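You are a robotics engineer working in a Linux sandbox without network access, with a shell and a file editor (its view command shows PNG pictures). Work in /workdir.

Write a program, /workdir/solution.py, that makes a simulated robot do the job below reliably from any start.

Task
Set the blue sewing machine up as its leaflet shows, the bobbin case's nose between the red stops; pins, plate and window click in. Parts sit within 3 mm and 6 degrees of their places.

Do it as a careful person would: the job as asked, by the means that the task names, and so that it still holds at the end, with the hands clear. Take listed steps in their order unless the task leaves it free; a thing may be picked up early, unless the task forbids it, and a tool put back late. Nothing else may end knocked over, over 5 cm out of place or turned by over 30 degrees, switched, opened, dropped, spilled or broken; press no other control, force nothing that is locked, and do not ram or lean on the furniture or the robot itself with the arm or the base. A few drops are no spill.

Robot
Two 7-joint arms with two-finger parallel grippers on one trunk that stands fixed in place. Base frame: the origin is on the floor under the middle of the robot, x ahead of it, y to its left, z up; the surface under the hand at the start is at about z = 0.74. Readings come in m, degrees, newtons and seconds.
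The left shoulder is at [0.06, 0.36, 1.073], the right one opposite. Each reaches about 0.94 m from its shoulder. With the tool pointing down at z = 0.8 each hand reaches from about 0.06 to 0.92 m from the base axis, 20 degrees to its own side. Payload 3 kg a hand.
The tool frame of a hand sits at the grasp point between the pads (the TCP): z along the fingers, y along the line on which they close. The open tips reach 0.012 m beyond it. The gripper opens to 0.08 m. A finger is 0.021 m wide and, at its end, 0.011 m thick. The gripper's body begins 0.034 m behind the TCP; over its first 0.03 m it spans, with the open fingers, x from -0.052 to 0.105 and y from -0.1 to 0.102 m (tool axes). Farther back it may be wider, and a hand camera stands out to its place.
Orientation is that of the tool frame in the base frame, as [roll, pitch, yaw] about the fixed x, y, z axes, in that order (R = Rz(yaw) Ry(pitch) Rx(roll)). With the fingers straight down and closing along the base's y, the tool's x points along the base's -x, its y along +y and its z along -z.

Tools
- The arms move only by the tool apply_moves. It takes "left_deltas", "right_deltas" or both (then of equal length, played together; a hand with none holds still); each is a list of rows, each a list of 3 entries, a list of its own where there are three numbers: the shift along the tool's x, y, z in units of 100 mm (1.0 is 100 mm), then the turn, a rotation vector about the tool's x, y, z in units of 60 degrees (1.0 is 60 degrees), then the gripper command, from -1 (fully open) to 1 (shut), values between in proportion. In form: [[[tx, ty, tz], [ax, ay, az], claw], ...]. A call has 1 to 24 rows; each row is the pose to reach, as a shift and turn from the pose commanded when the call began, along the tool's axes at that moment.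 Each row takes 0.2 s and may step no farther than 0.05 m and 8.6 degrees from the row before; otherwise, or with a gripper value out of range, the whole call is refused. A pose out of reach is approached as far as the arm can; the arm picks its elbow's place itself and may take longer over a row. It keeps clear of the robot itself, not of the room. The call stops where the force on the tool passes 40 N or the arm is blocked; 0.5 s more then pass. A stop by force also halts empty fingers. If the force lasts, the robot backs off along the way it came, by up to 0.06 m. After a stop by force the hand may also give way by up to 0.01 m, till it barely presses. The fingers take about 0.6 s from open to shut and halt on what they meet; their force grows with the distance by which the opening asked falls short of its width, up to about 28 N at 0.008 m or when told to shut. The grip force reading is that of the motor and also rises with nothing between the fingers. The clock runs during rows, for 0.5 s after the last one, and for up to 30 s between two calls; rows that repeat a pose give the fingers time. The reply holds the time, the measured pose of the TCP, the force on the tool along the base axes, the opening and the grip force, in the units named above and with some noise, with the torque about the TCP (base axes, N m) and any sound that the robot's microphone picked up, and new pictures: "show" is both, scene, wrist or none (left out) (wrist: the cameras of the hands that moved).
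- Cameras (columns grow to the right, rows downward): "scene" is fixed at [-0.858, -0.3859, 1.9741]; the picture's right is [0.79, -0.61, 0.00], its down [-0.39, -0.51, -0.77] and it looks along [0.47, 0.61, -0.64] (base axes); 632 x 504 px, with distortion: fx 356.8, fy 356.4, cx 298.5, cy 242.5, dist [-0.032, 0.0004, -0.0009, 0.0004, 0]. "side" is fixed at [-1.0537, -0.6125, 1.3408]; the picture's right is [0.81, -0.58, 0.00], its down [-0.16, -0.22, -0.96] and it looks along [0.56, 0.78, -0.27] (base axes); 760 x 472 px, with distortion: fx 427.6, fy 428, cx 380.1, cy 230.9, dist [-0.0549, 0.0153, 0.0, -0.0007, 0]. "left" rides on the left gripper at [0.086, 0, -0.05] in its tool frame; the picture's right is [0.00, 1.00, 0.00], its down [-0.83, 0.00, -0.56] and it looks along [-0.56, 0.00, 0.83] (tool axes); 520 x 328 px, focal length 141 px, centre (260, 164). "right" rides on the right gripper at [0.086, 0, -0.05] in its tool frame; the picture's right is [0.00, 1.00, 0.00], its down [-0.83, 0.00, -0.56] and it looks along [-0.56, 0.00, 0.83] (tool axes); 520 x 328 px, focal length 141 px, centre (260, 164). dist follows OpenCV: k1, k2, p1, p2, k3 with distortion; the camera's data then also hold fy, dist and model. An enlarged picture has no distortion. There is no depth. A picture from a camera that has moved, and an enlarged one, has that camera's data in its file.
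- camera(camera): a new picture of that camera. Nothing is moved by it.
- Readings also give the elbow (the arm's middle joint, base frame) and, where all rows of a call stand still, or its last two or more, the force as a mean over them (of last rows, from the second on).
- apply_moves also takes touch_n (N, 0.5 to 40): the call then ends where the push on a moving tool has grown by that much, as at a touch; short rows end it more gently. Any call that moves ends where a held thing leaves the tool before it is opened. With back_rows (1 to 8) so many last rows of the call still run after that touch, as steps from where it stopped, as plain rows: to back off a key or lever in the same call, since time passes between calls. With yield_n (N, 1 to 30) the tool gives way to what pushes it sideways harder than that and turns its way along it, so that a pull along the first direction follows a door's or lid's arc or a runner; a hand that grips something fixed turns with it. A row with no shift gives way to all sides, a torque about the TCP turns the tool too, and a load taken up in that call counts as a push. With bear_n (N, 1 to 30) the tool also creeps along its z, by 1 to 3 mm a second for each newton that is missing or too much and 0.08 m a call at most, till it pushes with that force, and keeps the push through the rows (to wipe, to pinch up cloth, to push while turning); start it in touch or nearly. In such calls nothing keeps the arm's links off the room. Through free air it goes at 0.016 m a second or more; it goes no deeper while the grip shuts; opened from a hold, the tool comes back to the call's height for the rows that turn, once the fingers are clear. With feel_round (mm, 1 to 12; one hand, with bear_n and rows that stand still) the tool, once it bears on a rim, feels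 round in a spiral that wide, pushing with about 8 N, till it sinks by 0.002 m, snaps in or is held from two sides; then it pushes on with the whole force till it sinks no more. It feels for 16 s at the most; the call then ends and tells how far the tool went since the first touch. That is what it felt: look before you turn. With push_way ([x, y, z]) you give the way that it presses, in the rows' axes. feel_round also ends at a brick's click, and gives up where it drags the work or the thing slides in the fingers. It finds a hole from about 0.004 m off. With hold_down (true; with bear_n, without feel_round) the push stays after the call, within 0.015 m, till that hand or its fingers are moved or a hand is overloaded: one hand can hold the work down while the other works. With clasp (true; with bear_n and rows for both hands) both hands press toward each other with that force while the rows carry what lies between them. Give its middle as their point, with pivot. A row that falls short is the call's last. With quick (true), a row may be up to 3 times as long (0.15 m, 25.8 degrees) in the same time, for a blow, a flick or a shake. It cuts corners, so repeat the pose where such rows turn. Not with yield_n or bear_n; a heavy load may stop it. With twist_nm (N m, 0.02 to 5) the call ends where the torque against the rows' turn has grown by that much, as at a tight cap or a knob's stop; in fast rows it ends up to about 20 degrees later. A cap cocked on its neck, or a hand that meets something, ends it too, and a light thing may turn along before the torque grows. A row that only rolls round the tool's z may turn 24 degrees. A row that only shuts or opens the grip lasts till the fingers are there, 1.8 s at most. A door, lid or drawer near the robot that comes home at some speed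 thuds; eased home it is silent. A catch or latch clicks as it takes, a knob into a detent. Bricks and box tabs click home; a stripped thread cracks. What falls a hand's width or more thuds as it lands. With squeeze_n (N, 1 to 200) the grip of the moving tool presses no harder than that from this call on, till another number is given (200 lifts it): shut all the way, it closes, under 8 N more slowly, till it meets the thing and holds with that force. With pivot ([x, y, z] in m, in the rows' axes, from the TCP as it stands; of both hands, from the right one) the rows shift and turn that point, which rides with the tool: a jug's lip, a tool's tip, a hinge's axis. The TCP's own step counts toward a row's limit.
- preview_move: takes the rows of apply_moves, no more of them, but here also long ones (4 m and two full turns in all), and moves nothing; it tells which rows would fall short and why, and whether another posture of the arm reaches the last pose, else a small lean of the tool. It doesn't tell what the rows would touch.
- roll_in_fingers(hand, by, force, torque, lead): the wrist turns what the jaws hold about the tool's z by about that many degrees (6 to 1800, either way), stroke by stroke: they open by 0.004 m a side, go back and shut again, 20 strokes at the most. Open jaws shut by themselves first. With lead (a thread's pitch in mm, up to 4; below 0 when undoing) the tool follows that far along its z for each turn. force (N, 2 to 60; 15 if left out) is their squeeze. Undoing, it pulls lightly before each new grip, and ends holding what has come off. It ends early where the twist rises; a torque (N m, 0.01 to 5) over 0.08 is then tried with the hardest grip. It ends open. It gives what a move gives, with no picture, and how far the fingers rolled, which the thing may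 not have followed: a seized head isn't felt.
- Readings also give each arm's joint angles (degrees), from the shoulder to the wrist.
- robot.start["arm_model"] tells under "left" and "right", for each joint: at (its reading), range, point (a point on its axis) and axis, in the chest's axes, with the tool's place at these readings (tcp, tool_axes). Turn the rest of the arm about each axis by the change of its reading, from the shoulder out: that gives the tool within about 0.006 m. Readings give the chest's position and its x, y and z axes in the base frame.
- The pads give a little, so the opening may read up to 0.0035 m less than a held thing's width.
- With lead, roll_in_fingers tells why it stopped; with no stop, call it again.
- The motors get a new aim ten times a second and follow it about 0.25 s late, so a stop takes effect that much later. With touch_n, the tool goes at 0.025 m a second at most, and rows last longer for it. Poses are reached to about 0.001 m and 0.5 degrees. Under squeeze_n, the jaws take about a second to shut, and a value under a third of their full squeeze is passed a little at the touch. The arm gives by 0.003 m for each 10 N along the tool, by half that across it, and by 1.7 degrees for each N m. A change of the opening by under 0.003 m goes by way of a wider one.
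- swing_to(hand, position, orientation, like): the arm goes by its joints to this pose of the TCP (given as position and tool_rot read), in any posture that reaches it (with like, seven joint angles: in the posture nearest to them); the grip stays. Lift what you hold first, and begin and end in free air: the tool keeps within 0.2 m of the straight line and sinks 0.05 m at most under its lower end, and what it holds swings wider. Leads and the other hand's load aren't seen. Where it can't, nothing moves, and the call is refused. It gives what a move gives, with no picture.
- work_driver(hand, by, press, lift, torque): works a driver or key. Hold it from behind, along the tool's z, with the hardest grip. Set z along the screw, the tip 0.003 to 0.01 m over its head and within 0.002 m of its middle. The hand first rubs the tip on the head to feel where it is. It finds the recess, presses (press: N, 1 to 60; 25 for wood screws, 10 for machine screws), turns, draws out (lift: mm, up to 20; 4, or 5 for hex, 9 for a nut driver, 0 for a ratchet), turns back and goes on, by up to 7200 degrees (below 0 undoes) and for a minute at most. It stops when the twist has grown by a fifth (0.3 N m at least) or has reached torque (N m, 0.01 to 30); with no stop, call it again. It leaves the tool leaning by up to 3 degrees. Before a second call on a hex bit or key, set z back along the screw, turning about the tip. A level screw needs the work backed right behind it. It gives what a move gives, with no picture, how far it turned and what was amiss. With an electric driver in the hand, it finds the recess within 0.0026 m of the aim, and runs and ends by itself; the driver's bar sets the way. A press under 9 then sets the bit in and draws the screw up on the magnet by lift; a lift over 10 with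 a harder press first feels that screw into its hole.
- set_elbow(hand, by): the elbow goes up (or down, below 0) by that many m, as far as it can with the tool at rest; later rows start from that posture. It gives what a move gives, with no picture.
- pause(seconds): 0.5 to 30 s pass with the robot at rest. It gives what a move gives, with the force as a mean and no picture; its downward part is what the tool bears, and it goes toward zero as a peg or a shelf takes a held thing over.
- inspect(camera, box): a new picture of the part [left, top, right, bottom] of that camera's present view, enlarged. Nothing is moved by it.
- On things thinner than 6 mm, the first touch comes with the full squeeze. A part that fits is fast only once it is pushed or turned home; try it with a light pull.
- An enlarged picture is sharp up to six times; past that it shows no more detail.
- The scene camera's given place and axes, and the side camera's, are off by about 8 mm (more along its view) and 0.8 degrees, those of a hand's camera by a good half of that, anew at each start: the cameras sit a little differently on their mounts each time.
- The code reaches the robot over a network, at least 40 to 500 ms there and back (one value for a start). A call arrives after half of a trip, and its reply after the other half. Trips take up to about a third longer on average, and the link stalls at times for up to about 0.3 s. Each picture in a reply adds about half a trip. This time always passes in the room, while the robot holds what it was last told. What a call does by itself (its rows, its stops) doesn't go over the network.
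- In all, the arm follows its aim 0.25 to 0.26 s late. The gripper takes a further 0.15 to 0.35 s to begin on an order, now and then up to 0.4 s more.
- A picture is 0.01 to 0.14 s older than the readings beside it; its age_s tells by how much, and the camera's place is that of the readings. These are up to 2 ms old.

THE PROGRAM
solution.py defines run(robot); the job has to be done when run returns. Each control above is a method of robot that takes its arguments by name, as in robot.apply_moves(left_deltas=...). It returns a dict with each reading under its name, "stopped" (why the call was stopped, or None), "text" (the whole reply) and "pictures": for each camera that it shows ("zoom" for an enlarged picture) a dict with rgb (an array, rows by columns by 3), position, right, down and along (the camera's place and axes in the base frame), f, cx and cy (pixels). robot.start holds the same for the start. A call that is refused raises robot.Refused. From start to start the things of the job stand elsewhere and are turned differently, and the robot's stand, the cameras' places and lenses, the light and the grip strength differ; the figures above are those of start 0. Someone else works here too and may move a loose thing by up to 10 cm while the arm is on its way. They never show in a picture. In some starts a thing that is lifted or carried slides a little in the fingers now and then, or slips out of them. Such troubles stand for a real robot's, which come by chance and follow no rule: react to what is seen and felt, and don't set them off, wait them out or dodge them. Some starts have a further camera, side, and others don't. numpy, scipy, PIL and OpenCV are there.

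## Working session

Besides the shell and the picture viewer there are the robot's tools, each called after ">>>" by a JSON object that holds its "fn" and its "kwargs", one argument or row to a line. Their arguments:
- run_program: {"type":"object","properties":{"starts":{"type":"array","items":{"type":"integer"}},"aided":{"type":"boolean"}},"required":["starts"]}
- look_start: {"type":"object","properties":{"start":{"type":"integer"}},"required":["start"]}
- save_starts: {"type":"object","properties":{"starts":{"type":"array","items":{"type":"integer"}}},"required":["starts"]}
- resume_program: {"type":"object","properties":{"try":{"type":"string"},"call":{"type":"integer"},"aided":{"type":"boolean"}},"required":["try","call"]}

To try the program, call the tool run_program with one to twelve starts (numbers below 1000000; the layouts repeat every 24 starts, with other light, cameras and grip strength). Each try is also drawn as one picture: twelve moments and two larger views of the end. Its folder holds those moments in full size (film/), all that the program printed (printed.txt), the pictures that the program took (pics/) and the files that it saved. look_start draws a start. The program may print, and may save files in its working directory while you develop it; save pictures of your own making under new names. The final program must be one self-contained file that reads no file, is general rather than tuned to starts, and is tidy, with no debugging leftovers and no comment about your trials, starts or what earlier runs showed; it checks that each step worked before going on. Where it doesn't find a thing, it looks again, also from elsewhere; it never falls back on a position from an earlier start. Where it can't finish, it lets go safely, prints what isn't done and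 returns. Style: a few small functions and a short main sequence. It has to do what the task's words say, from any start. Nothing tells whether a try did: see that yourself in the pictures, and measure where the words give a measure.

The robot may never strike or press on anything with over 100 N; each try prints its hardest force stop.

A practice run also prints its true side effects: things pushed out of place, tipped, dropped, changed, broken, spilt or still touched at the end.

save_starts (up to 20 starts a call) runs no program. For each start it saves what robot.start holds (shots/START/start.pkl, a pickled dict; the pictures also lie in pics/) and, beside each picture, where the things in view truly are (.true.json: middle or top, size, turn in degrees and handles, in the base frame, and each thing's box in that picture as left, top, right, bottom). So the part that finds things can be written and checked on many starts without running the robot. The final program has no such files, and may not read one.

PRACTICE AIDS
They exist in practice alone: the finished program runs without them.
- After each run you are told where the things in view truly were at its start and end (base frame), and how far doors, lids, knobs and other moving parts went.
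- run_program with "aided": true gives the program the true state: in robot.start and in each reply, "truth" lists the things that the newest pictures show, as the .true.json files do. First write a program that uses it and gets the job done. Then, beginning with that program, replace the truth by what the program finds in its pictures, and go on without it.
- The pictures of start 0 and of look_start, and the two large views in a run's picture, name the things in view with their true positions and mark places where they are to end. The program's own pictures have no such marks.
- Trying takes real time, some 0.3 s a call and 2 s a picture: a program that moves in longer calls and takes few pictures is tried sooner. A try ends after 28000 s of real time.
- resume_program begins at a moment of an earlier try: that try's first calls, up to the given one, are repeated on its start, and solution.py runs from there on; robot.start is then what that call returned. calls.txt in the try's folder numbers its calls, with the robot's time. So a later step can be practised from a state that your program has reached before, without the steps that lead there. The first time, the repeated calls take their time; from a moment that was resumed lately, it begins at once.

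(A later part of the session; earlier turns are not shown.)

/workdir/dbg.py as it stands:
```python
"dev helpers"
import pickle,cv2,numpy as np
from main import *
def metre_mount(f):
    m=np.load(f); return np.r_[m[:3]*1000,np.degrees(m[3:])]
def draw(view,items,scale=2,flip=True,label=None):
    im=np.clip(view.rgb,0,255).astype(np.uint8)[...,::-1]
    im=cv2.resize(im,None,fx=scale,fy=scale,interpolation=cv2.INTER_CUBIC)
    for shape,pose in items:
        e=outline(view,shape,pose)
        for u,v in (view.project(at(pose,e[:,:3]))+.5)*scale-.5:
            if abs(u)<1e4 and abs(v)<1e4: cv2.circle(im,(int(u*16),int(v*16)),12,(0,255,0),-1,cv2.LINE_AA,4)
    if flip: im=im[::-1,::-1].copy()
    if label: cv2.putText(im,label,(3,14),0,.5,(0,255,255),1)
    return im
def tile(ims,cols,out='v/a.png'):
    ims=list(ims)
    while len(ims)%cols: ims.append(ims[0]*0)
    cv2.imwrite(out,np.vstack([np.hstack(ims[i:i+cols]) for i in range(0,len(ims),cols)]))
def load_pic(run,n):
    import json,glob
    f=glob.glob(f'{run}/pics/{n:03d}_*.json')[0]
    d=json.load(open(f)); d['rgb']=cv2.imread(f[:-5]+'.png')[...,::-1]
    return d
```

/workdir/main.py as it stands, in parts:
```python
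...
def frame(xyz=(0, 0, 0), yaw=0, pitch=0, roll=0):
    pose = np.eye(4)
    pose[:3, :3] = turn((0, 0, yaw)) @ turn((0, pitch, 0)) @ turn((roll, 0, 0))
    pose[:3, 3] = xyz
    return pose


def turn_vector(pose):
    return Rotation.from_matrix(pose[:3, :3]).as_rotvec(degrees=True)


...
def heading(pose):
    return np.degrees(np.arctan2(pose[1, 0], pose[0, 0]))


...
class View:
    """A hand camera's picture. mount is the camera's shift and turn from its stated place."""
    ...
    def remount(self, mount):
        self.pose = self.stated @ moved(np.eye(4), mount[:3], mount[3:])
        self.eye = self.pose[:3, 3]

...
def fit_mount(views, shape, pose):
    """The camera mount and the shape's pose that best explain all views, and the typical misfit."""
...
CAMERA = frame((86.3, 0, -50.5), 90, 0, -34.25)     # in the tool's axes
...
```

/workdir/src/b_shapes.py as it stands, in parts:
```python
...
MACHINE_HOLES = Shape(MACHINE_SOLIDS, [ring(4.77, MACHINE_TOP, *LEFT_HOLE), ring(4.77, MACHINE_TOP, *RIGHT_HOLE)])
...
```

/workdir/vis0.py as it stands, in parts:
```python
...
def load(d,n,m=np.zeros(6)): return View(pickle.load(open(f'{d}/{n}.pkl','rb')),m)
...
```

>>> {"fn": "run_program", "kwargs": {
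  "starts": [1,3,4,5,6,7,8,9]
}}

```text
start 1: the program ran to its end; ended at 73 s after 63 calls; force stops 0; side effects: none; picture: runs/010_start1/film.png
truly, at the start (base frame, m): rotary hook middle [0.535, -0.05, 0.746], turned -23.0 degrees; bobbin case middle [0.6, 0.031, 0.746], turned -67.0 degrees; wound bobbin middle [0.553, 0.161, 0.746], turned -88.0 degrees; bare bobbin middle [0.573, 0.209, 0.746], turned -14.0 degrees; flat-bed attachment middle [0.787, 0.21, 0.766], turned -87.0 degrees; spool felt middle [0.693, 0.119, 0.755], turned -91.0 degrees; spool felt middle [0.692, 0.049, 0.755], turned -91.0 degrees; sewing cone middle [0.554, 0.288, 0.788], turned 160.0 degrees; thread spool middle [0.831, -0.129, 0.768], turned 31.0 degrees; spool holder middle [0.52, 0.104, 0.746], turned 60.0 degrees; hook plate middle [0.696, 0.254, 0.755], turned -91.0 degrees; bobbin window middle [0.694, 0.174, 0.758], turned -91.0 degrees; spool pin middle [0.772, 0.046, 0.793], turned -87.0 degrees; spool pin middle [0.775, -0.009, 0.793], turned -87.0 degrees; blue sewing machine stitch dial middle [0.665, -0.412, 0.875], turned to 0.0 degrees (shut 0.0, open 240.0); blue sewing machine handwheel middle [0.708, -0.474, 0.925], turned to 0.0 degrees (shut 0.0, open 360.0)
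truly, at the end (base frame, m): rotary hook middle [0.535, -0.05, 0.746], turned -23.0 degrees; bobbin case middle [0.6, 0.031, 0.746], turned -67.0 degrees; wound bobbin middle [0.553, 0.161, 0.746], turned -88.0 degrees; bare bobbin middle [0.573, 0.209, 0.746], turned -14.0 degrees; flat-bed attachment middle [0.787, 0.21, 0.766], turned -87.0 degrees; spool felt middle [0.693, 0.119, 0.755], turned -91.0 degrees; spool felt middle [0.692, 0.049, 0.755], turned -91.0 degrees; sewing cone middle [0.554, 0.288, 0.788], turned 160.0 degrees; thread spool middle [0.831, -0.129, 0.768], turned 31.0 degrees; spool holder middle [0.52, 0.104, 0.746], turned 60.0 degrees; hook plate middle [0.696, 0.254, 0.755], turned -91.0 degrees; bobbin window middle [0.694, 0.174, 0.758], turned -91.0 degrees; spool pin middle [0.772, 0.046, 0.793], turned -87.0 degrees; spool pin middle [0.775, -0.009, 0.793], turned -87.0 degrees; blue sewing machine middle [0.658, -0.3, 0.869], turned -90.0 degrees; blue sewing machine stitch dial middle [0.665, -0.412, 0.875], turned to 0.0 degrees (shut 0.0, open 240.0)
truly, parts that move: blue sewing machine stitch dial turns from 0 (shut) to 240 (open) degrees: 0 at the start, 0 to 0 on the way, 0 at the end; blue sewing machine handwheel turns from 0 (shut) to 360 (open) degrees: 0 at the start, 0 to 0 on the way, 0 at the end
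   [1] apply_moves: right joints allow a turn about the tool's z of: [110.0, -220.0]
   [4] apply_moves: left joints allow a turn about the tool's z of: [260.0, -190.0]
   [6] apply_moves: right joints allow a turn about the tool's z of: [120.0, -220.0]
   [9] apply_moves: right joints allow a turn about the tool's z of: [160.0, -180.0]
   [12] apply_moves: right joints allow a turn about the tool's z of: [210.0, -120.0]
   [15] apply_moves: right joints allow a turn about the tool's z of: [140.0, -190.0]
   [18] apply_moves: right joints allow a turn about the tool's z of: [130.0, -210.0]
   [21] apply_moves: right joints allow a turn about the tool's z of: [70.0, -260.0]
   [24] apply_moves: right joints allow a turn about the tool's z of: [160.0, -260.0]
right 7 [-2.59  1.04  1.29 -0.24 -0.44 -0.6 ] [ 659.16 -300.12  740.24] 0.01 0.06873400541996177
   [27] apply_moves: right joints allow a turn about the tool's z of: [190.0, -260.0]
tiles 27
   [29] apply_moves: left joints allow a turn about the tool's z of: [250.0, -100.0]
   [32] apply_moves: left joints allow a turn about the tool's z of: [240.0, -100.0]
   [35] apply_moves: left joints allow a turn about the tool's z of: [230.0, -120.0]
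   [38] apply_moves: left joints allow a turn about the tool's z of: [220.0, -110.0]
felt 39
   [41] apply_moves: left joints allow a turn about the tool's z of: [290.0, -60.0]
   [44] apply_moves: left joints allow a turn about the tool's z of: [220.0, -140.0]
   [47] apply_moves: left joints allow a turn about the tool's z of: [170.0, -160.0]
   [50] apply_moves: left joints allow a turn about the tool's z of: [230.0, -120.0]
   [53] apply_moves: left joints allow a turn about the tool's z of: [250.0, -100.0]
   [56] apply_moves: left joints allow a turn about the tool's z of: [300.0, -60.0]
   [59] apply_moves: left joints allow a turn about the tool's z of: [290.0, -80.0]
left 7 [  1.58  -6.03 -13.09  -0.38  -0.01   0.08] [691.52  49.28 753.33] 4.65 0.14920932541994195
well 60
   [62] apply_moves: left joints allow a turn about the tool's z of: [280.0, -80.0]

start 3: the program ran to its end; ended at 66 s after 60 calls; force stops 0; side effects: none; picture: runs/010_start3/film.png
truly, at the start (base frame, m): rotary hook middle [0.519, 0.085, 0.746], turned -6.0 degrees; bobbin case middle [0.577, 0.064, 0.746], turned -169.0 degrees; wound bobbin middle [0.596, 0.196, 0.746], turned -100.0 degrees; bare bobbin middle [0.607, 0.25, 0.746], turned -116.0 degrees; flat-bed attachment middle [0.535, 0.307, 0.766], turned 88.0 degrees; spool felt middle [0.682, 0.254, 0.755], turned -87.0 degrees; spool felt middle [0.685, 0.184, 0.755], turned -87.0 degrees; sewing cone middle [0.827, 0.391, 0.788], turned 163.0 degrees; thread spool middle [0.678, 0.07, 0.768], turned 73.0 degrees; spool holder middle [0.822, 0.199, 0.746], turned -157.0 degrees; hook plate middle [0.675, 0.389, 0.755], turned -87.0 degrees; bobbin window middle [0.679, 0.309, 0.758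], turned -87.0 degrees; spool pin middle [0.785, 0.129, 0.793], turned -62.0 degrees; spool pin middle [0.811, 0.081, 0.793], turned -62.0 degrees; blue sewing machine stitch dial middle [0.665, -0.262, 0.875], turned to 0.0 degrees (shut 0.0, open 240.0); blue sewing machine middle [0.658, -0.15, 0.869], turned -90.0 degrees
truly, at the end (base frame, m): rotary hook middle [0.519, 0.085, 0.746], turned -6.0 degrees; bobbin case middle [0.577, 0.064, 0.746], turned -169.0 degrees; wound bobbin middle [0.596, 0.196, 0.746], turned -100.0 degrees; bare bobbin middle [0.607, 0.25, 0.746], turned -116.0 degrees; flat-bed attachment middle [0.535, 0.307, 0.766], turned 88.0 degrees; spool felt middle [0.682, 0.254, 0.755], turned -87.0 degrees; spool felt middle [0.685, 0.184, 0.755], turned -87.0 degrees; sewing cone middle [0.827, 0.391, 0.788], turned 163.0 degrees; thread spool middle [0.678, 0.07, 0.768], turned 73.0 degrees; spool holder middle [0.822, 0.199, 0.746], turned -157.0 degrees; hook plate middle [0.675, 0.389, 0.755], turned -87.0 degrees; bobbin window middle [0.679, 0.309, 0.758], turned -87.0 degrees; spool pin middle [0.785, 0.129, 0.793], turned -62.0 degrees; spool pin middle [0.811, 0.081, 0.793], turned -62.0 degrees; blue sewing machine middle [0.658, -0.15, 0.869], turned -90.0 degrees; blue sewing machine stitch dial middle [0.665, -0.262, 0.875], turned to 0.0 degrees (shut 0.0, open 240.0)
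truly, parts that move: blue sewing machine stitch dial turns from 0 (shut) to 240 (open) degrees: 0 at the start, 0 to 0 on the way, 0 at the end; blue sewing machine handwheel turns from 0 (shut) to 360 (open) degrees: 0 at the start, 0 to 0 on the way, 0 at the end
   [1] apply_moves: right joints allow a turn about the tool's z of: [80.0, -260.0]
   [4] apply_moves: left joints allow a turn about the tool's z of: [260.0, -190.0]
   [6] apply_moves: right joints allow a turn about the tool's z of: [200.0, -130.0]
   [9] apply_moves: right joints allow a turn about the tool's z of: [150.0, -210.0]
   [12] apply_moves: right joints allow a turn about the tool's z of: [140.0, -220.0]
   [15] apply_moves: right joints allow a turn about the tool's z of: [70.0, -270.0]
   [18] apply_moves: right joints allow a turn about the tool's z of: [80.0, -280.0]
right 5 [-2.79 -2.4   7.85  0.32 -0.36 -0.02] [ 659.13 -151.04  739.22] -0.07 0.10347387394215787
   [21] apply_moves: right joints allow a turn about the tool's z of: [190.0, -260.0]
tiles 21
   [23] apply_moves: left joints allow a turn about the tool's z of: [230.0, -100.0]
   [26] apply_moves: left joints allow a turn about the tool's z of: [230.0, -110.0]
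   [29] apply_moves: left joints allow a turn about the tool's z of: [220.0, -120.0]
   [32] apply_moves: left joints allow a turn about the tool's z of: [210.0, -110.0]
felt 33
   [35] apply_moves: left joints allow a turn about the tool's z of: [250.0, -70.0]
   [38] apply_moves: left joints allow a turn about the tool's z of: [220.0, -150.0]
   [41] apply_moves: left joints allow a turn about the tool's z of: [180.0, -170.0]
   [44] apply_moves: left joints allow a turn about the tool's z of: [230.0, -150.0]
   [47] apply_moves: left joints allow a turn about the tool's z of: [250.0, -110.0]
   [50] apply_moves: left joints allow a turn about the tool's z of: [290.0, -70.0]
   [53] apply_moves: left joints allow a turn about the tool's z of: [280.0, -100.0]
left 7 [-0.26 -7.37  0.18 -0.39 -0.09  0.29] [685.11 184.17 753.32] 2.29 0.13957798380585495
well 54
   [56] apply_moves: left joints allow a turn about the tool's z of: [260.0, -90.0]
   [59] apply_moves: left joints allow a turn about the tool's z of: [280.0, -110.0]

start 4: the program ran to its end; ended at 72 s after 63 calls; force stops 0; side effects: none; picture: runs/010_start4/film.png
truly, at the start (base frame, m): rotary hook middle [0.606, 0.027, 0.746], turned 94.0 degrees; bobbin case middle [0.566, 0.124, 0.746], turned 124.0 degrees; wound bobbin middle [0.595, 0.206, 0.746], turned -72.0 degrees; bare bobbin middle [0.567, 0.278, 0.746], turned -80.0 degrees; flat-bed attachment middle [0.783, 0.31, 0.766], turned -94.0 degrees; spool felt middle [0.687, 0.179, 0.755], turned -91.0 degrees; spool felt middle [0.685, 0.109, 0.755], turned -91.0 degrees; sewing cone middle [0.562, 0.399, 0.788], turned 119.0 degrees; thread spool middle [0.79, -0.059, 0.768], turned -96.0 degrees; spool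 holder middle [0.536, 0.191, 0.746], turned -104.0 degrees; hook plate middle [0.689, 0.314, 0.755], turned -91.0 degrees; bobbin window middle [0.688, 0.234, 0.758], turned -91.0 degrees; spool pin middle [0.791, 0.132, 0.793], turned -90.0 degrees; spool pin middle [0.791, 0.077, 0.793], turned -90.0 degrees; blue sewing machine stitch dial middle [0.665, -0.312, 0.875], turned to 0.0 degrees (shut 0.0, open 240.0); blue sewing machine handwheel middle [0.708, -0.374, 0.925], turned to 0.0 degrees (shut 0.0, open 360.0)
truly, at the end (base frame, m): rotary hook middle [0.606, 0.027, 0.746], turned 94.0 degrees; bobbin case middle [0.566, 0.124, 0.746], turned 124.0 degrees; wound bobbin middle [0.595, 0.206, 0.746], turned -72.0 degrees; bare bobbin middle [0.567, 0.278, 0.746], turned -80.0 degrees; flat-bed attachment middle [0.783, 0.31, 0.766], turned -94.0 degrees; spool felt middle [0.687, 0.179, 0.755], turned -91.0 degrees; spool felt middle [0.685, 0.109, 0.755], turned -91.0 degrees; sewing cone middle [0.562, 0.399, 0.788], turned 119.0 degrees; thread spool middle [0.79, -0.059, 0.768], turned -96.0 degrees; spool holder middle [0.536, 0.191, 0.746], turned -104.0 degrees; hook plate middle [0.689, 0.314, 0.755], turned -91.0 degrees; bobbin window middle [0.688, 0.234, 0.758], turned -91.0 degrees; spool pin middle [0.791, 0.132, 0.793], turned -90.0 degrees; spool pin middle [0.791, 0.077, 0.793], turned -90.0 degrees; blue sewing machine middle [0.658, -0.2, 0.869], turned -90.0 degrees; blue sewing machine stitch dial middle [0.665, -0.312, 0.875], turned to 0.0 degrees (shut 0.0, open 240.0)
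truly, parts that move: blue sewing machine stitch dial turns from 0 (shut) to 240 (open) degrees: 0 at the start, 0 to 0 on the way, 0 at the end; blue sewing machine handwheel turns from 0 (shut) to 360 (open) degrees: 0 at the start, 0 to 0 on the way, 0 at the end
   [1] apply_moves: right joints allow a turn about the tool's z of: [100.0, -220.0]
   [4] apply_moves: left joints allow a turn about the tool's z of: [260.0, -190.0]
   [6] apply_moves: right joints allow a turn about the tool's z of: [110.0, -220.0]
   [9] apply_moves: right joints allow a turn about the tool's z of: [200.0, -130.0]
   [12] apply_moves: right joints allow a turn about the tool's z of: [130.0, -230.0]
   [15] apply_moves: right joints allow a turn about the tool's z of: [120.0, -220.0]
   [18] apply_moves: right joints allow a turn about the tool's z of: [70.0, -270.0]
   [21] apply_moves: right joints allow a turn about the tool's z of: [140.0, -270.0]
right 6 [ 4.43  1.52  2.3   0.18 -0.25  0.17] [ 659.09 -201.27  740.03] -0.06 0.08334399565467474
   [24] apply_moves: right joints allow a turn about the tool's z of: [190.0, -260.0]
tiles 24
   [26] apply_moves: left joints allow a turn about the tool's z of: [260.0, -100.0]
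   [29] apply_moves: left joints allow a turn about the tool's z of: [240.0, -110.0]
   [32] apply_moves: left joints allow a turn about the tool's z of: [230.0, -120.0]
   [35] apply_moves: left joints allow a turn about the tool's z of: [210.0, -110.0]
felt 36
   [38] apply_moves: left joints allow a turn about the tool's z of: [260.0, -60.0]
   [41] apply_moves: left joints allow a turn about the tool's z of: [220.0, -140.0]
   [44] apply_moves: left joints allow a turn about the tool's z of: [180.0, -170.0]
   [47] apply_moves: left joints allow a turn about the tool's z of: [240.0, -130.0]
   [50] apply_moves: left joints allow a turn about the tool's z of: [250.0, -100.0]
   [53] apply_moves: left joints allow a turn about the tool's z of: [290.0, -60.0]
   [56] apply_moves: left joints allow a turn about the tool's z of: [290.0, -90.0]
left 7 [-3.08 -3.59  2.89  0.14 -0.34 -0.26] [685.49 108.88 753.37] -3.65 0.12949921520298224
well 57
   [59] apply_moves: left joints allow a turn about the tool's z of: [260.0, -80.0]
   [62] apply_moves: left joints allow a turn about the tool's z of: [280.0, -100.0]

start 5: the program ran to its end; ended at 80 s after 60 calls; force stops 0; side effects: none; picture: runs/010_start5/film.png
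truly, at the start (base frame, m): rotary hook middle [0.632, -0.016, 0.746], turned 17.0 degrees; bobbin case middle [0.61, 0.12, 0.746], turned -162.0 degrees; wound bobbin middle [0.589, 0.199, 0.746], turned -102.0 degrees; bare bobbin middle [0.646, 0.26, 0.746], turned -23.0 degrees; flat-bed attachment middle [0.859, 0.255, 0.766], turned 102.0 degrees; spool felt middle [0.734, 0.174, 0.755], turned -94.0 degrees; spool felt middle [0.729, 0.104, 0.755], turned -94.0 degrees; sewing cone middle [0.59, 0.255, 0.788], turned 138.0 degrees; thread spool middle [0.699, -0.013, 0.768], turned 175.0 degrees; spool holder middle [0.561, -0.132, 0.746], turned 45.0 degrees; hook plate middle [0.744, 0.308, 0.755], turned -94.0 degrees; bobbin window middle [0.738, 0.229, 0.758], turned -94.0 degrees; spool pin middle [0.836, 0.052, 0.793], turned -85.0 degrees; spool pin middle [0.841, -0.002, 0.793], turned -85.0 degrees; blue sewing machine stitch dial middle [0.715, -0.362, 0.875], turned to 0.0 degrees (shut 0.0, open 240.0); blue sewing machine middle [0.708, -0.25, 0.869], turned -90.0 degrees
truly, at the end (base frame, m): rotary hook middle [0.632, -0.016, 0.746], turned 17.0 degrees; bobbin case middle [0.61, 0.12, 0.746], turned -162.0 degrees; wound bobbin middle [0.589, 0.199, 0.746], turned -102.0 degrees; bare bobbin middle [0.646, 0.26, 0.746], turned -23.0 degrees; flat-bed attachment middle [0.859, 0.255, 0.766], turned 102.0 degrees; spool felt middle [0.734, 0.174, 0.755], turned -94.0 degrees; spool felt middle [0.729, 0.104, 0.755], turned -94.0 degrees; sewing cone middle [0.59, 0.255, 0.788], turned 138.0 degrees; thread spool middle [0.699, -0.013, 0.768], turned 175.0 degrees; spool holder middle [0.561, -0.132, 0.746], turned 45.0 degrees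; hook plate middle [0.744, 0.308, 0.755], turned -94.0 degrees; bobbin window middle [0.738, 0.229, 0.758], turned -94.0 degrees; spool pin middle [0.836, 0.052, 0.793], turned -85.0 degrees; spool pin middle [0.841, -0.002, 0.793], turned -85.0 degrees; blue sewing machine middle [0.708, -0.25, 0.869], turned -90.0 degrees; blue sewing machine stitch dial middle [0.715, -0.362, 0.875], turned to 0.0 degrees (shut 0.0, open 240.0)
truly, parts that move: blue sewing machine stitch dial turns from 0 (shut) to 240 (open) degrees: 0 at the start, 0 to 0 on the way, 0 at the end; blue sewing machine handwheel turns from 0 (shut) to 360 (open) degrees: 0 at the start, 0 to 0 on the way, 0 at the end
   [1] apply_moves: right joints allow a turn about the tool's z of: [100.0, -230.0]
   [4] apply_moves: left joints allow a turn about the tool's z of: [260.0, -190.0]
   [6] apply_moves: right joints allow a turn about the tool's z of: [210.0, -130.0]
   [9] apply_moves: right joints allow a turn about the tool's z of: [150.0, -200.0]
   [12] apply_moves: right joints allow a turn about the tool's z of: [130.0, -210.0]
   [15] apply_moves: right joints allow a turn about the tool's z of: [80.0, -260.0]
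   [18] apply_moves: right joints allow a turn about the tool's z of: [100.0, -260.0]
right 5 [-0.72 -0.7  -3.3  -0.05 -0.39  0.53] [ 708.37 -251.11  740.27] -0.09 0.0576466133642132
   [21] apply_moves: right joints allow a turn about the tool's z of: [190.0, -260.0]
tiles 21
   [23] apply_moves: left joints allow a turn about the tool's z of: [240.0, -110.0]
   [26] apply_moves: left joints allow a turn about the tool's z of: [230.0, -110.0]
   [29] apply_moves: left joints allow a turn about the tool's z of: [220.0, -120.0]
   [32] apply_moves: left joints allow a turn about the tool's z of: [220.0, -110.0]
felt 33
   [35] apply_moves: left joints allow a turn about the tool's z of: [260.0, -80.0]
   [38] apply_moves: left joints allow a turn about the tool's z of: [210.0, -150.0]
   [41] apply_moves: left joints allow a turn about the tool's z of: [170.0, -170.0]
   [44] apply_moves: left joints allow a turn about the tool's z of: [230.0, -130.0]
   [47] apply_moves: left joints allow a turn about the tool's z of: [240.0, -110.0]
   [50] apply_moves: left joints allow a turn about the tool's z of: [280.0, -70.0]
   [53] apply_moves: left joints allow a turn about the tool's z of: [340.0, -30.0]
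   [56] apply_moves: left joints allow a turn about the tool's z of: [280.0, -90.0]
left 8 [ 1.15 -1.67 -5.2  -0.37  0.1  -0.46] [734.13 173.74 752.62] -3.8 0.13396812923813092
well 57
   [59] apply_moves: left joints allow a turn about the tool's z of: [270.0, -90.0]

start 6: the program ran to its end; ended at 74 s after 51 calls; force stops 0; side effects: none; picture: runs/010_start6/film.png
truly, at the start (base frame, m): rotary hook middle [0.678, 0.138, 0.746], turned 24.0 degrees; bobbin case middle [0.648, 0.215, 0.746], turned -49.0 degrees; wound bobbin middle [0.623, 0.148, 0.746], turned -103.0 degrees; bare bobbin middle [0.605, 0.349, 0.746], turned -150.0 degrees; flat-bed attachment middle [0.905, 0.338, 0.766], turned -73.0 degrees; spool felt middle [0.778, 0.231, 0.755], turned -98.0 degrees; spool felt middle [0.768, 0.161, 0.755], turned -98.0 degrees; sewing cone middle [0.666, 0.432, 0.788], turned 137.0 degrees; thread spool middle [0.697, 0.058, 0.768], turned 110.0 degrees; spool holder middle [0.638, 0.053, 0.746], turned 178.0 degrees; hook plate middle [0.798, 0.364, 0.755], turned -98.0 degrees; bobbin window middle [0.786, 0.285, 0.758], turned -98.0 degrees; spool pin middle [0.894, 0.191, 0.793], turned -100.0 degrees; spool pin middle [0.884, 0.137, 0.793], turned -100.0 degrees; blue sewing machine stitch dial middle [0.765, -0.262, 0.875], turned to 0.0 degrees (shut 0.0, open 240.0); blue sewing machine handwheel middle [0.808, -0.324, 0.925], turned to 0.0 degrees (shut 0.0, open 360.0)
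truly, at the end (base frame, m): rotary hook middle [0.678, 0.138, 0.746], turned 24.0 degrees; bobbin case middle [0.648, 0.215, 0.746], turned -49.0 degrees; wound bobbin middle [0.623, 0.148, 0.746], turned -103.0 degrees; bare bobbin middle [0.605, 0.349, 0.746], turned -150.0 degrees; flat-bed attachment middle [0.905, 0.338, 0.766], turned -73.0 degrees; spool felt middle [0.778, 0.231, 0.755], turned -98.0 degrees; spool felt middle [0.768, 0.161, 0.755], turned -98.0 degrees; sewing cone middle [0.666, 0.432, 0.788], turned 137.0 degrees; thread spool middle [0.697, 0.058, 0.768], turned 110.0 degrees; spool holder middle [0.638, 0.053, 0.746], turned 178.0 degrees; hook plate middle [0.798, 0.364, 0.755], turned -98.0 degrees; bobbin window middle [0.786, 0.285, 0.758], turned -98.0 degrees; spool pin middle [0.894, 0.191, 0.793], turned -100.0 degrees; spool pin middle [0.884, 0.137, 0.793], turned -100.0 degrees; blue sewing machine middle [0.758, -0.15, 0.869], turned -90.0 degrees; blue sewing machine stitch dial middle [0.765, -0.262, 0.875], turned to 0.0 degrees (shut 0.0, open 240.0)
truly, parts that move: blue sewing machine stitch dial turns from 0 (shut) to 240 (open) degrees: 0 at the start, 0 to 0 on the way, 0 at the end; blue sewing machine handwheel turns from 0 (shut) to 360 (open) degrees: 0 at the start, 0 to 0 on the way, 0 at the end
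   [1] apply_moves: right joints allow a turn about the tool's z of: [90.0, -230.0]
   [4] apply_moves: left joints allow a turn about the tool's z of: [260.0, -190.0]
   [6] apply_moves: right joints allow a turn about the tool's z of: [200.0, -140.0]
   [9] apply_moves: right joints allow a turn about the tool's z of: [140.0, -220.0]
   [12] apply_moves: right joints allow a turn about the tool's z of: [120.0, -220.0]
   [15] apply_moves: right joints allow a turn about the tool's z of: [60.0, -260.0]
   [18] apply_moves: right joints allow a turn about the tool's z of: [80.0, -240.0]
right 5 [-3.59  4.17 -3.67  0.07  0.03  0.12] [ 759.54 -149.91  740.36] -0.18 0.09035026495958565
   [21] apply_moves: right joints allow a turn about the tool's z of: [190.0, -260.0]
tiles 21
   [23] apply_moves: left joints allow a turn about the tool's z of: [240.0, -110.0]
   [26] apply_moves: left joints allow a turn about the tool's z of: [230.0, -110.0]
   [29] apply_moves: left joints allow a turn about the tool's z of: [230.0, -120.0]
   [32] apply_moves: left joints allow a turn about the tool's z of: [220.0, -120.0]
felt 33
   [35] apply_moves: left joints allow a turn about the tool's z of: [280.0, -80.0]
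   [38] apply_moves: left joints allow a turn about the tool's z of: [210.0, -150.0]
   [41] apply_moves: left joints allow a turn about the tool's z of: [220.0, -130.0]
   [44] apply_moves: left joints allow a turn about the tool's z of: [280.0, -60.0]
   [47] apply_moves: left joints allow a turn about the tool's z of: [270.0, -80.0]
left 5 [ 2.41 -5.39  3.33 -0.16  0.06 -0.27] [767.99 161.38 752.83] -0.02 0.12274053098646395
well 48
   [50] apply_moves: left joints allow a turn about the tool's z of: [270.0, -100.0]

start 7: the program ran to its end; ended at 66 s after 57 calls; force stops 0; side effects: none; picture: runs/010_start7/film.png
truly, at the start (base frame, m): rotary hook middle [0.619, 0.075, 0.746], turned -106.0 degrees; bobbin case middle [0.58, 0.174, 0.746], turned -53.0 degrees; wound bobbin middle [0.658, 0.214, 0.746], turned -91.0 degrees; bare bobbin middle [0.647, 0.332, 0.746], turned -119.0 degrees; flat-bed attachment middle [0.843, 0.316, 0.766], turned 101.0 degrees; spool felt middle [0.732, 0.185, 0.755], turned -95.0 degrees; spool felt middle [0.726, 0.116, 0.755], turned -95.0 degrees; sewing cone middle [0.569, 0.238, 0.788], turned 171.0 degrees; thread spool middle [0.758, 0.005, 0.768], turned 24.0 degrees; spool holder middle [0.619, 0.001, 0.746], turned -89.0 degrees; hook plate middle [0.744, 0.32, 0.755], turned -95.0 degrees; bobbin window middle [0.737, 0.24, 0.758], turned -95.0 degrees; spool pin middle [0.851, 0.166, 0.793], turned -113.0 degrees; spool pin middle [0.829, 0.115, 0.793], turned -113.0 degrees; blue sewing machine stitch dial middle [0.715, -0.312, 0.875], turned to 0.0 degrees (shut 0.0, open 240.0); blue sewing machine middle [0.708, -0.2, 0.869], turned -90.0 degrees
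truly, at the end (base frame, m): rotary hook middle [0.619, 0.075, 0.746], turned -106.0 degrees; bobbin case middle [0.58, 0.174, 0.746], turned -53.0 degrees; wound bobbin middle [0.658, 0.214, 0.746], turned -91.0 degrees; bare bobbin middle [0.647, 0.332, 0.746], turned -119.0 degrees; flat-bed attachment middle [0.843, 0.316, 0.766], turned 101.0 degrees; spool felt middle [0.732, 0.185, 0.755], turned -95.0 degrees; spool felt middle [0.726, 0.116, 0.755], turned -95.0 degrees; sewing cone middle [0.569, 0.238, 0.788], turned 171.0 degrees; thread spool middle [0.758, 0.005, 0.768], turned 24.0 degrees; spool holder middle [0.619, 0.001, 0.746], turned -89.0 degrees; hook plate middle [0.744, 0.32, 0.755], turned -95.0 degrees; bobbin window middle [0.737, 0.24, 0.758], turned -95.0 degrees; spool pin middle [0.851, 0.166, 0.793], turned -113.0 degrees; spool pin middle [0.829, 0.115, 0.793], turned -113.0 degrees; blue sewing machine middle [0.708, -0.2, 0.869], turned -90.0 degrees; blue sewing machine stitch dial middle [0.715, -0.312, 0.875], turned to 0.0 degrees (shut 0.0, open 240.0)
truly, parts that move: blue sewing machine stitch dial turns from 0 (shut) to 240 (open) degrees: 0 at the start, 0 to 0 on the way, 0 at the end; blue sewing machine handwheel turns from 0 (shut) to 360 (open) degrees: 0 at the start, 0 to 0 on the way, 0 at the end
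   [1] apply_moves: right joints allow a turn about the tool's z of: [90.0, -230.0]
   [4] apply_moves: left joints allow a turn about the tool's z of: [260.0, -190.0]
   [6] apply_moves: right joints allow a turn about the tool's z of: [200.0, -140.0]
   [9] apply_moves: right joints allow a turn about the tool's z of: [140.0, -220.0]
   [12] apply_moves: right joints allow a turn about the tool's z of: [130.0, -220.0]
   [15] apply_moves: right joints allow a turn about the tool's z of: [70.0, -270.0]
   [18] apply_moves: right joints allow a turn about the tool's z of: [90.0, -270.0]
right 5 [-1.16 -4.13 -1.46 -0.22  0.44  0.33] [ 708.95 -200.39  740.14] 0.12 0.08586634012196026
   [21] apply_moves: right joints allow a turn about the tool's z of: [190.0, -260.0]
tiles 21
   [23] apply_moves: left joints allow a turn about the tool's z of: [250.0, -110.0]
   [26] apply_moves: left joints allow a turn about the tool's z of: [240.0, -110.0]
   [29] apply_moves: left joints allow a turn about the tool's z of: [220.0, -120.0]
   [32] apply_moves: left joints allow a turn about the tool's z of: [210.0, -110.0]
felt 33
   [35] apply_moves: left joints allow a turn about the tool's z of: [280.0, -70.0]
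   [38] apply_moves: left joints allow a turn about the tool's z of: [220.0, -140.0]
   [41] apply_moves: left joints allow a turn about the tool's z of: [170.0, -170.0]
   [44] apply_moves: left joints allow a turn about the tool's z of: [230.0, -120.0]
   [47] apply_moves: left joints allow a turn about the tool's z of: [240.0, -100.0]
   [50] apply_moves: left joints allow a turn about the tool's z of: [290.0, -60.0]
   [53] apply_moves: left joints allow a turn about the tool's z of: [280.0, -90.0]
left 7 [ 0.92 -0.1  -1.16  0.45  0.08  0.16] [725.68 115.55 753.42] 0.05 0.17454779710212218
well 54
   [56] apply_moves: left joints allow a turn about the tool's z of: [270.0, -100.0]

start 8: the program ran to its end; ended at 62 s after 60 calls; force stops 0; side effects: none; picture: runs/010_start8/film.png
truly, at the start (base frame, m): rotary hook middle [0.573, 0.082, 0.746], turned -89.0 degrees; bobbin case middle [0.636, 0.161, 0.746], turned -41.0 degrees; wound bobbin middle [0.581, 0.16, 0.746], turned -74.0 degrees; bare bobbin middle [0.634, 0.288, 0.746], turned -54.0 degrees; flat-bed attachment middle [0.814, 0.394, 0.766], turned 84.0 degrees; spool felt middle [0.712, 0.23, 0.755], turned -90.0 degrees; spool felt middle [0.712, 0.16, 0.755], turned -90.0 degrees; sewing cone middle [0.533, 0.275, 0.788], turned 151.0 degrees; thread spool middle [0.634, 0.101, 0.768], turned 110.0 degrees; spool holder middle [0.517, -0.007, 0.746], turned -5.0 degrees; hook plate middle [0.713, 0.365, 0.755], turned -90.0 degrees; bobbin window middle [0.713, 0.285, 0.758], turned -90.0 degrees; spool pin middle [0.815, 0.204, 0.793], turned -99.0 degrees; spool pin middle [0.806, 0.15, 0.793], turned -99.0 degrees; blue sewing machine handwheel middle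 [0.708, -0.324, 0.925], turned to 0.0 degrees (shut 0.0, open 360.0); blue sewing machine stitch dial middle [0.665, -0.262, 0.875], turned to 0.0 degrees (shut 0.0, open 240.0)
truly, at the end (base frame, m): rotary hook middle [0.573, 0.082, 0.746], turned -89.0 degrees; bobbin case middle [0.636, 0.161, 0.746], turned -41.0 degrees; wound bobbin middle [0.581, 0.16, 0.746], turned -74.0 degrees; bare bobbin middle [0.634, 0.288, 0.746], turned -54.0 degrees; flat-bed attachment middle [0.814, 0.394, 0.766], turned 84.0 degrees; spool felt middle [0.712, 0.23, 0.755], turned -90.0 degrees; spool felt middle [0.712, 0.16, 0.755], turned -90.0 degrees; sewing cone middle [0.533, 0.275, 0.788], turned 151.0 degrees; thread spool middle [0.634, 0.101, 0.768], turned 110.0 degrees; spool holder middle [0.517, -0.007, 0.746], turned -5.0 degrees; hook plate middle [0.713, 0.365, 0.755], turned -90.0 degrees; bobbin window middle [0.713, 0.285, 0.758], turned -90.0 degrees; spool pin middle [0.815, 0.204, 0.793], turned -99.0 degrees; spool pin middle [0.806, 0.15, 0.793], turned -99.0 degrees; blue sewing machine middle [0.658, -0.15, 0.869], turned -90.0 degrees; blue sewing machine stitch dial middle [0.665, -0.262, 0.875], turned to 0.0 degrees (shut 0.0, open 240.0)
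truly, parts that move: blue sewing machine handwheel turns from 0 (shut) to 360 (open) degrees: 0 at the start, 0 to 0 on the way, 0 at the end; blue sewing machine stitch dial turns from 0 (shut) to 240 (open) degrees: 0 at the start, 0 to 0 on the way, 0 at the end
   [1] apply_moves: right joints allow a turn about the tool's z of: [100.0, -220.0]
   [4] apply_moves: left joints allow a turn about the tool's z of: [260.0, -190.0]
   [6] apply_moves: right joints allow a turn about the tool's z of: [190.0, -140.0]
   [9] apply_moves: right joints allow a turn about the tool's z of: [130.0, -210.0]
   [12] apply_moves: right joints allow a turn about the tool's z of: [120.0, -240.0]
   [15] apply_moves: right joints allow a turn about the tool's z of: [60.0, -270.0]
   [18] apply_moves: right joints allow a turn about the tool's z of: [140.0, -270.0]
right 5 [-2.06  1.78  1.64 -0.16 -0.29  0.15] [ 657.9  -150.17  740.63] -0.03 0.06299935947621868
   [21] apply_moves: right joints allow a turn about the tool's z of: [190.0, -260.0]
tiles 21
   [23] apply_moves: left joints allow a turn about the tool's z of: [230.0, -100.0]
   [26] apply_moves: left joints allow a turn about the tool's z of: [230.0, -110.0]
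   [29] apply_moves: left joints allow a turn about the tool's z of: [220.0, -120.0]
   [32] apply_moves: left joints allow a turn about the tool's z of: [210.0, -110.0]
felt 33
   [35] apply_moves: left joints allow a turn about the tool's z of: [260.0, -70.0]
   [38] apply_moves: left joints allow a turn about the tool's z of: [210.0, -150.0]
   [41] apply_moves: left joints allow a turn about the tool's z of: [180.0, -170.0]
   [44] apply_moves: left joints allow a turn about the tool's z of: [230.0, -140.0]
   [47] apply_moves: left joints allow a turn about the tool's z of: [250.0, -110.0]
   [50] apply_moves: left joints allow a turn about the tool's z of: [290.0, -70.0]
   [53] apply_moves: left joints allow a turn about the tool's z of: [280.0, -100.0]
left 7 [ 6.6   1.25  0.85  0.04 -0.12 -0.21] [711.61 159.74 753.03] -4.1 0.11886359856598588
well 54
   [56] apply_moves: left joints allow a turn about the tool's z of: [260.0, -90.0]
   [59] apply_moves: left joints allow a turn about the tool's z of: [280.0, -110.0]

start 9: the program ran to its end; ended at 64 s after 60 calls; force stops 0; side effects: none; picture: runs/010_start9/film.png
truly, at the start (base frame, m): rotary hook middle [0.567, 0.079, 0.746], turned 98.0 degrees; bobbin case middle [0.563, 0.139, 0.746], turned -74.0 degrees; wound bobbin middle [0.564, 0.216, 0.746], turned -118.0 degrees; bare bobbin middle [0.54, 0.259, 0.746], turned 64.0 degrees; flat-bed attachment middle [0.8, 0.276, 0.766], turned 64.0 degrees; spool felt middle [0.687, 0.153, 0.755], turned -91.0 degrees; spool felt middle [0.686, 0.083, 0.755], turned -91.0 degrees; sewing cone middle [0.631, 0.413, 0.788], turned -14.0 degrees; thread spool middle [0.502, -0.03, 0.768], turned 7.0 degrees; spool holder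 middle [0.595, 0.015, 0.746], turned 150.0 degrees; hook plate middle [0.689, 0.288, 0.755], turned -91.0 degrees; bobbin window middle [0.688, 0.208, 0.758], turned -91.0 degrees; spool pin middle [0.809, 0.136, 0.793], turned -71.0 degrees; spool pin middle [0.828, 0.084, 0.793], turned -71.0 degrees; blue sewing machine stitch dial middle [0.665, -0.312, 0.875], turned to 0.0 degrees (shut 0.0, open 240.0); blue sewing machine handwheel middle [0.708, -0.374, 0.925], turned to 0.0 degrees (shut 0.0, open 360.0)
truly, at the end (base frame, m): rotary hook middle [0.567, 0.079, 0.746], turned 98.0 degrees; bobbin case middle [0.563, 0.139, 0.746], turned -74.0 degrees; wound bobbin middle [0.564, 0.216, 0.746], turned -118.0 degrees; bare bobbin middle [0.54, 0.259, 0.746], turned 64.0 degrees; flat-bed attachment middle [0.8, 0.276, 0.766], turned 64.0 degrees; spool felt middle [0.687, 0.153, 0.755], turned -91.0 degrees; spool felt middle [0.686, 0.083, 0.755], turned -91.0 degrees; sewing cone middle [0.631, 0.413, 0.788], turned -14.0 degrees; thread spool middle [0.502, -0.03, 0.768], turned 7.0 degrees; spool holder middle [0.595, 0.015, 0.746], turned 150.0 degrees; hook plate middle [0.689, 0.288, 0.755], turned -91.0 degrees; bobbin window middle [0.688, 0.208, 0.758], turned -91.0 degrees; spool pin middle [0.809, 0.136, 0.793], turned -71.0 degrees; spool pin middle [0.828, 0.084, 0.793], turned -71.0 degrees; blue sewing machine middle [0.658, -0.2, 0.869], turned -90.0 degrees; blue sewing machine stitch dial middle [0.665, -0.312, 0.875], turned to 0.0 degrees (shut 0.0, open 240.0)
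truly, parts that move: blue sewing machine stitch dial turns from 0 (shut) to 240 (open) degrees: 0 at the start, 0 to 0 on the way, 0 at the end; blue sewing machine handwheel turns from 0 (shut) to 360 (open) degrees: 0 at the start, 0 to 0 on the way, 0 at the end
   [1] apply_moves: right joints allow a turn about the tool's z of: [100.0, -230.0]
   [4] apply_moves: left joints allow a turn about the tool's z of: [260.0, -190.0]
   [6] apply_moves: right joints allow a turn about the tool's z of: [110.0, -230.0]
   [9] apply_moves: right joints allow a turn about the tool's z of: [200.0, -130.0]
   [12] apply_moves: right joints allow a turn about the tool's z of: [130.0, -200.0]
   [15] apply_moves: right joints allow a turn about the tool's z of: [120.0, -220.0]
   [18] apply_moves: right joints allow a turn about the tool's z of: [70.0, -270.0]
   [21] apply_moves: right joints allow a turn about the tool's z of: [140.0, -270.0]
right 6 [ 0.18  2.65 -1.35  0.08 -0.48 -0.17] [ 658.23 -201.19  739.68] -0.02 0.06751074400925311
   [24] apply_moves: right joints allow a turn about the tool's z of: [190.0, -260.0]
tiles 24
   [26] apply_moves: left joints allow a turn about the tool's z of: [260.0, -100.0]
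   [29] apply_moves: left joints allow a turn about the tool's z of: [240.0, -110.0]
   [32] apply_moves: left joints allow a turn about the tool's z of: [230.0, -120.0]
   [35] apply_moves: left joints allow a turn about the tool's z of: [210.0, -110.0]
felt 36
   [38] apply_moves: left joints allow a turn about the tool's z of: [270.0, -60.0]
   [41] apply_moves: left joints allow a turn about the tool's z of: [220.0, -140.0]
   [44] apply_moves: left joints allow a turn about the tool's z of: [180.0, -160.0]
   [47] apply_moves: left joints allow a turn about the tool's z of: [250.0, -100.0]
   [50] apply_moves: left joints allow a turn about the tool's z of: [300.0, -60.0]
   [53] apply_moves: left joints allow a turn about the tool's z of: [290.0, -90.0]
left 6 [ 5.72 -3.26 10.89 -0.36  0.06  0.14] [685.9   83.27 753.07] -3.99 0.11034265344015999
well 54
   [56] apply_moves: left joints allow a turn about the tool's z of: [260.0, -80.0]
   [59] apply_moves: left joints allow a turn about the tool's z of: [280.0, -100.0]
```

```bash
cd /workdir; cat >> dbg.py <<'E'
import glob
np.set_printoptions(suppress=True,linewidth=170,precision=2)
LAY=pickle.load(open('/workdir/layouts.pkl','rb'))
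def pics(run):
    return [dict(pickle.load(open(f,'rb')),n=int(f[-8:-4])) for f in sorted(glob.glob(run+'/p[0-9]*.pkl'))]
def tcp(p):
    k=p['cam']; r,pp,y=p['rep'][k+'_tool_rot']; return frame(1000*np.array(p['rep'][k+'_position']),y,pp,r)
E
cat > t8.py <<'E'
from dbg import *
for s in (1,3,4,5,6,7,8,9):
    P=pics(f'runs/010_start{s}'); T=frame((*LAY[s][0]*1000,740))
    R=[p for p in P if p['cam']=='right'][1:]
    for mode in (0,1):
        vs=[View(p,np.zeros(6)) for p in R]
        if mode:
            for v,p in zip(vs,R): v.stated=tcp(p)@CAMERA; v.remount(np.zeros(6))
        m,pose,e=fit_mount(vs,MACHINE_HOLES,T)
        print(s,mode,m,pose[:3,3]-T[:3,3],round(heading(pose),2),round(e,3))
    if s in (1,4):
        for p in P[1:]:
            d=View(p,np.zeros(6)).stated; t=tcp(p)@CAMERA
            print('   ',p['cam'],t[:3,3].round(),d[:3,3]-t[:3,3],turn_vector(d@inv(t)),p['age_s'],p['rep']['chest position'])
E
python3 t8.py
```

```text
1 0 [-2.59  1.04  1.29 -0.24 -0.44 -0.6 ] [ 1.16 -0.12  0.24] 0.01 0.069
1 1 [-2.7   2.4   0.5  -0.01 -0.42 -0.6 ] [ 0.63 -0.8   1.32] 0.05 0.095
    right [ 667. -316. 1226.] [ 0.43  0.8  -0.19] [0.03 0.01 0.04] 0.048 [0.0001, -0.0001, 1.0727]
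    right [ 709. -312. 1199.] [ 0.92  0.64 -0.79] [-0.01  0.08 -0.09] 0.025 [-0.0001, 0.0, 1.0727]
    right [ 677. -485. 1160.] [ 0.52  0.34 -0.14] [-0.02  0.05 -0.07] 0.05 [-0.0, -0.0001, 1.0727]
    right [ 634. -342. 1119.] [ 0.77  0.22 -0.25] [0.02 0.13 0.08] 0.034 [-0.0, 0.0, 1.0727]
    right [ 611. -330. 1072.] [0.52 0.71 0.3 ] [0.04 0.02 0.  ] 0.036 [0.0001, 0.0, 1.0727]
    right [ 625. -246. 1171.] [ 0.65  0.18 -0.1 ] [ 0.05  0.05 -0.02] 0.043 [-0.0, 0.0, 1.0727]
    right [ 439. -315. 1109.] [ 0.29  0.59 -0.06] [ 0.05  0.13 -0.01] 0.041 [-0.0, 0.0, 1.0727]
    left [ 498.  -40. 1098.] [ 0.96 -0.06 -1.65] [ 0.04  0.04 -0.01] 0.025 [0.0001, 0.0, 1.0727]
    left [ 610.  -29. 1078.] [ 0.85 -0.38 -1.5 ] [-0.   -0.02 -0.03] 0.019 [0.0001, 0.0, 1.0727]
    left [ 661.  202. 1098.] [ 0.89 -0.18 -1.55] [ 0.03  0.02 -0.06] 0.043 [-0.0, 0.0001, 1.0727]
    left [ 493.  204. 1099.] [ 1.17  0.03 -1.55] [ 0.03  0.16 -0.06] 0.041 [-0.0001, 0.0, 1.0727]
    left [434.  46. 940.] [ 2.07 -0.52 -1.05] [ 0.    0.02 -0.02] 0.018 [-0.0, 0.0, 1.0727]
    left [603. 127. 972.] [ 0.81 -0.88 -1.45] [ 0.03 -0.04 -0.03] 0.046 [0.0001, 0.0, 1.0727]
    left [ 703.   42. 1025.] [ 0.44 -0.56 -1.68] [0.09 0.03 0.05] 0.021 [-0.0, 0.0, 1.0727]
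    left [661.  60. 910.] [ 1.08 -0.2  -1.65] [ 0.05  0.03 -0.06] 0.038 [-0.0, 0.0, 1.0727]
    left [ 628.   46. 1037.] [ 0.89  0.1  -2.38] [ 0.05  0.09 -0.01] 0.04 [-0.0001, 0.0001, 1.0727]
    left [704.  49. 996.] [ 0.68  0.94 -1.58] [-0.02  0.05 -0.12] 0.031 [0.0001, 0.0, 1.0727]
    left [670.  27. 910.] [ 1.44  1.24 -1.15] [-0.07  0.08  0.03] 0.049 [-0.0, -0.0001, 1.0727]
    left [ 543. -194.  977.] [ 1.73  0.4  -1.09] [-0.05  0.02 -0.01] 0.036 [0.0001, 0.0, 1.0727]
3 0 [-2.73 -2.59  7.99  0.23 -0.38  0.29] [ 1.25 -0.73 -0.49] -0.36 0.075
3 1 [-3.97 -2.7   7.39  0.03  0.02 -0.24] [ 0.53 -1.12  0.63] 0.24 0.077
4 0 [ 4.43  1.52  2.3   0.18 -0.25  0.17] [ 1.09 -1.27  0.03] -0.06 0.083
4 1 [ 4.26  2.53  1.8   0.35 -0.28  0.03] [ 0.7  -0.73  0.87] 0.15 0.108
    right [ 670. -223. 1226.] [ 0.24 -1.11 -0.25] [ 0.04 -0.01 -0.07] 0.086 [0.0001, 0.0001, 1.073]
    right [ 682. -397. 1159.] [ 0.23 -0.84 -0.31] [-0.   -0.01 -0.09] 0.082 [-0.0, 0.0001, 1.073]
    right [ 638. -248. 1118.] [ 0.57 -1.17 -0.5 ] [-0.06  0.01  0.01] 0.076 [-0.0, 0.0001, 1.073]
    right [ 616. -240. 1073.] [ 0.31 -0.93  0.  ] [ 0.07 -0.04 -0.01] 0.099 [0.0001, 0.0001, 1.073]
    right [ 629. -155. 1173.] [ 0.45 -1.24 -0.75] [ 0.02  0.01 -0.01] 0.078 [-0.0, 0.0002, 1.073]
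    right [ 441. -224. 1109.] [ 0.38 -0.78 -0.43] [ 0.02  0.07 -0.12] 0.088 [-0.0001, 0.0002, 1.073]
    left [ 498.   52. 1098.] [0.29 0.24 0.52] [-0.01 -0.05  0.03] 0.093 [0.0001, 0.0001, 1.073]
    left [ 606.   63. 1074.] [ 0.03 -0.27  0.65] [ 0.07 -0.04  0.01] 0.089 [0.0001, 0.0001, 1.073]
    left [ 661.  294. 1103.] [ 0.17 -0.34  0.38] [ 0.09 -0.   -0.07] 0.098 [-0.0, 0.0002, 1.073]
    left [ 493.  295. 1097.] [ 0.18 -0.12  0.25] [ 0.04  0.08 -0.02] 0.099 [-0.0001, 0.0001, 1.073]
    left [423. 112. 953.] [0.43 0.3  0.49] [ 0.03  0.02 -0.07] 0.086 [-0.0, 0.0001, 1.073]
    left [592. 196. 984.] [ 0.31 -0.52  0.25] [ 0.03 -0.07 -0.04] 0.078 [-0.0, 0.0002, 1.073]
    left [ 693.  111. 1037.] [0.18 0.02 0.51] [ 0.04 -0.11 -0.01] 0.089 [0.0001, 0.0001, 1.073]
    left [649. 127. 922.] [0.24 0.02 0.1 ] [ 0.06 -0.05 -0.09] 0.102 [-0.0, -0.0, 1.073]
    left [ 615.  113. 1051.] [ 0.22 -0.09  0.13] [ 0.09  0.06 -0.11] 0.103 [-0.0001, 0.0001, 1.073]
    left [ 693.  119. 1006.] [-0.18  0.09  0.35] [ 0.06 -0.07 -0.11] 0.082 [-0.0, 0.0001, 1.073]
    left [658.  96. 925.] [-0.05 -0.12  0.54] [-0.03 -0.01 -0.01] 0.079 [-0.0, 0.0001, 1.073]
    left [ 597.  -97. 1079.] [ 0.4  -0.04  0.4 ] [-0.03  0.02 -0.04] 0.089 [0.0001, -0.0, 1.073]
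    left [543. -97. 975.] [0.27 0.1  0.06] [ 0.06 -0.02 -0.  ] 0.079 [-0.0, 0.0002, 1.073]
5 0 [-0.72 -0.7  -3.3  -0.05 -0.39  0.53] [ 0.37 -1.11  0.27] -0.09 0.058
5 1 [-1.47 -1.1  -3.25 -0.05 -0.19  0.39] [ 0.62 -0.77  0.03] 0.12 0.072
6 0 [-3.59  4.16 -3.67  0.07  0.03  0.12] [1.54 0.09 0.36] -0.18 0.091
6 1 [-3.78  3.78 -3.62  0.11  0.13 -0.15] [ 0.45 -0.51 -0.11] 0.14 0.104
7 0 [-1.16 -4.13 -1.46 -0.22  0.44  0.33] [ 0.95 -0.39  0.14] 0.12 0.086
7 1 [-0.99 -2.7  -2.23  0.02  0.41  0.2 ] [ 0.56 -0.97  1.1 ] 0.21 0.083
8 0 [-2.06  1.78  1.64 -0.16 -0.29  0.15] [-0.1  -0.17  0.63] -0.03 0.063
8 1 [-1.88  2.36  1.9   0.07 -0.37  0.07] [ 0.79 -0.6   0.43] 0.07 0.088
9 0 [ 0.18  2.65 -1.35  0.08 -0.48 -0.17] [ 0.23 -1.19 -0.32] -0.02 0.068
9 1 [-0.87  3.34 -1.4   0.13 -0.23 -0.12] [ 0.48 -0.56  0.86] -0.05 0.082
```

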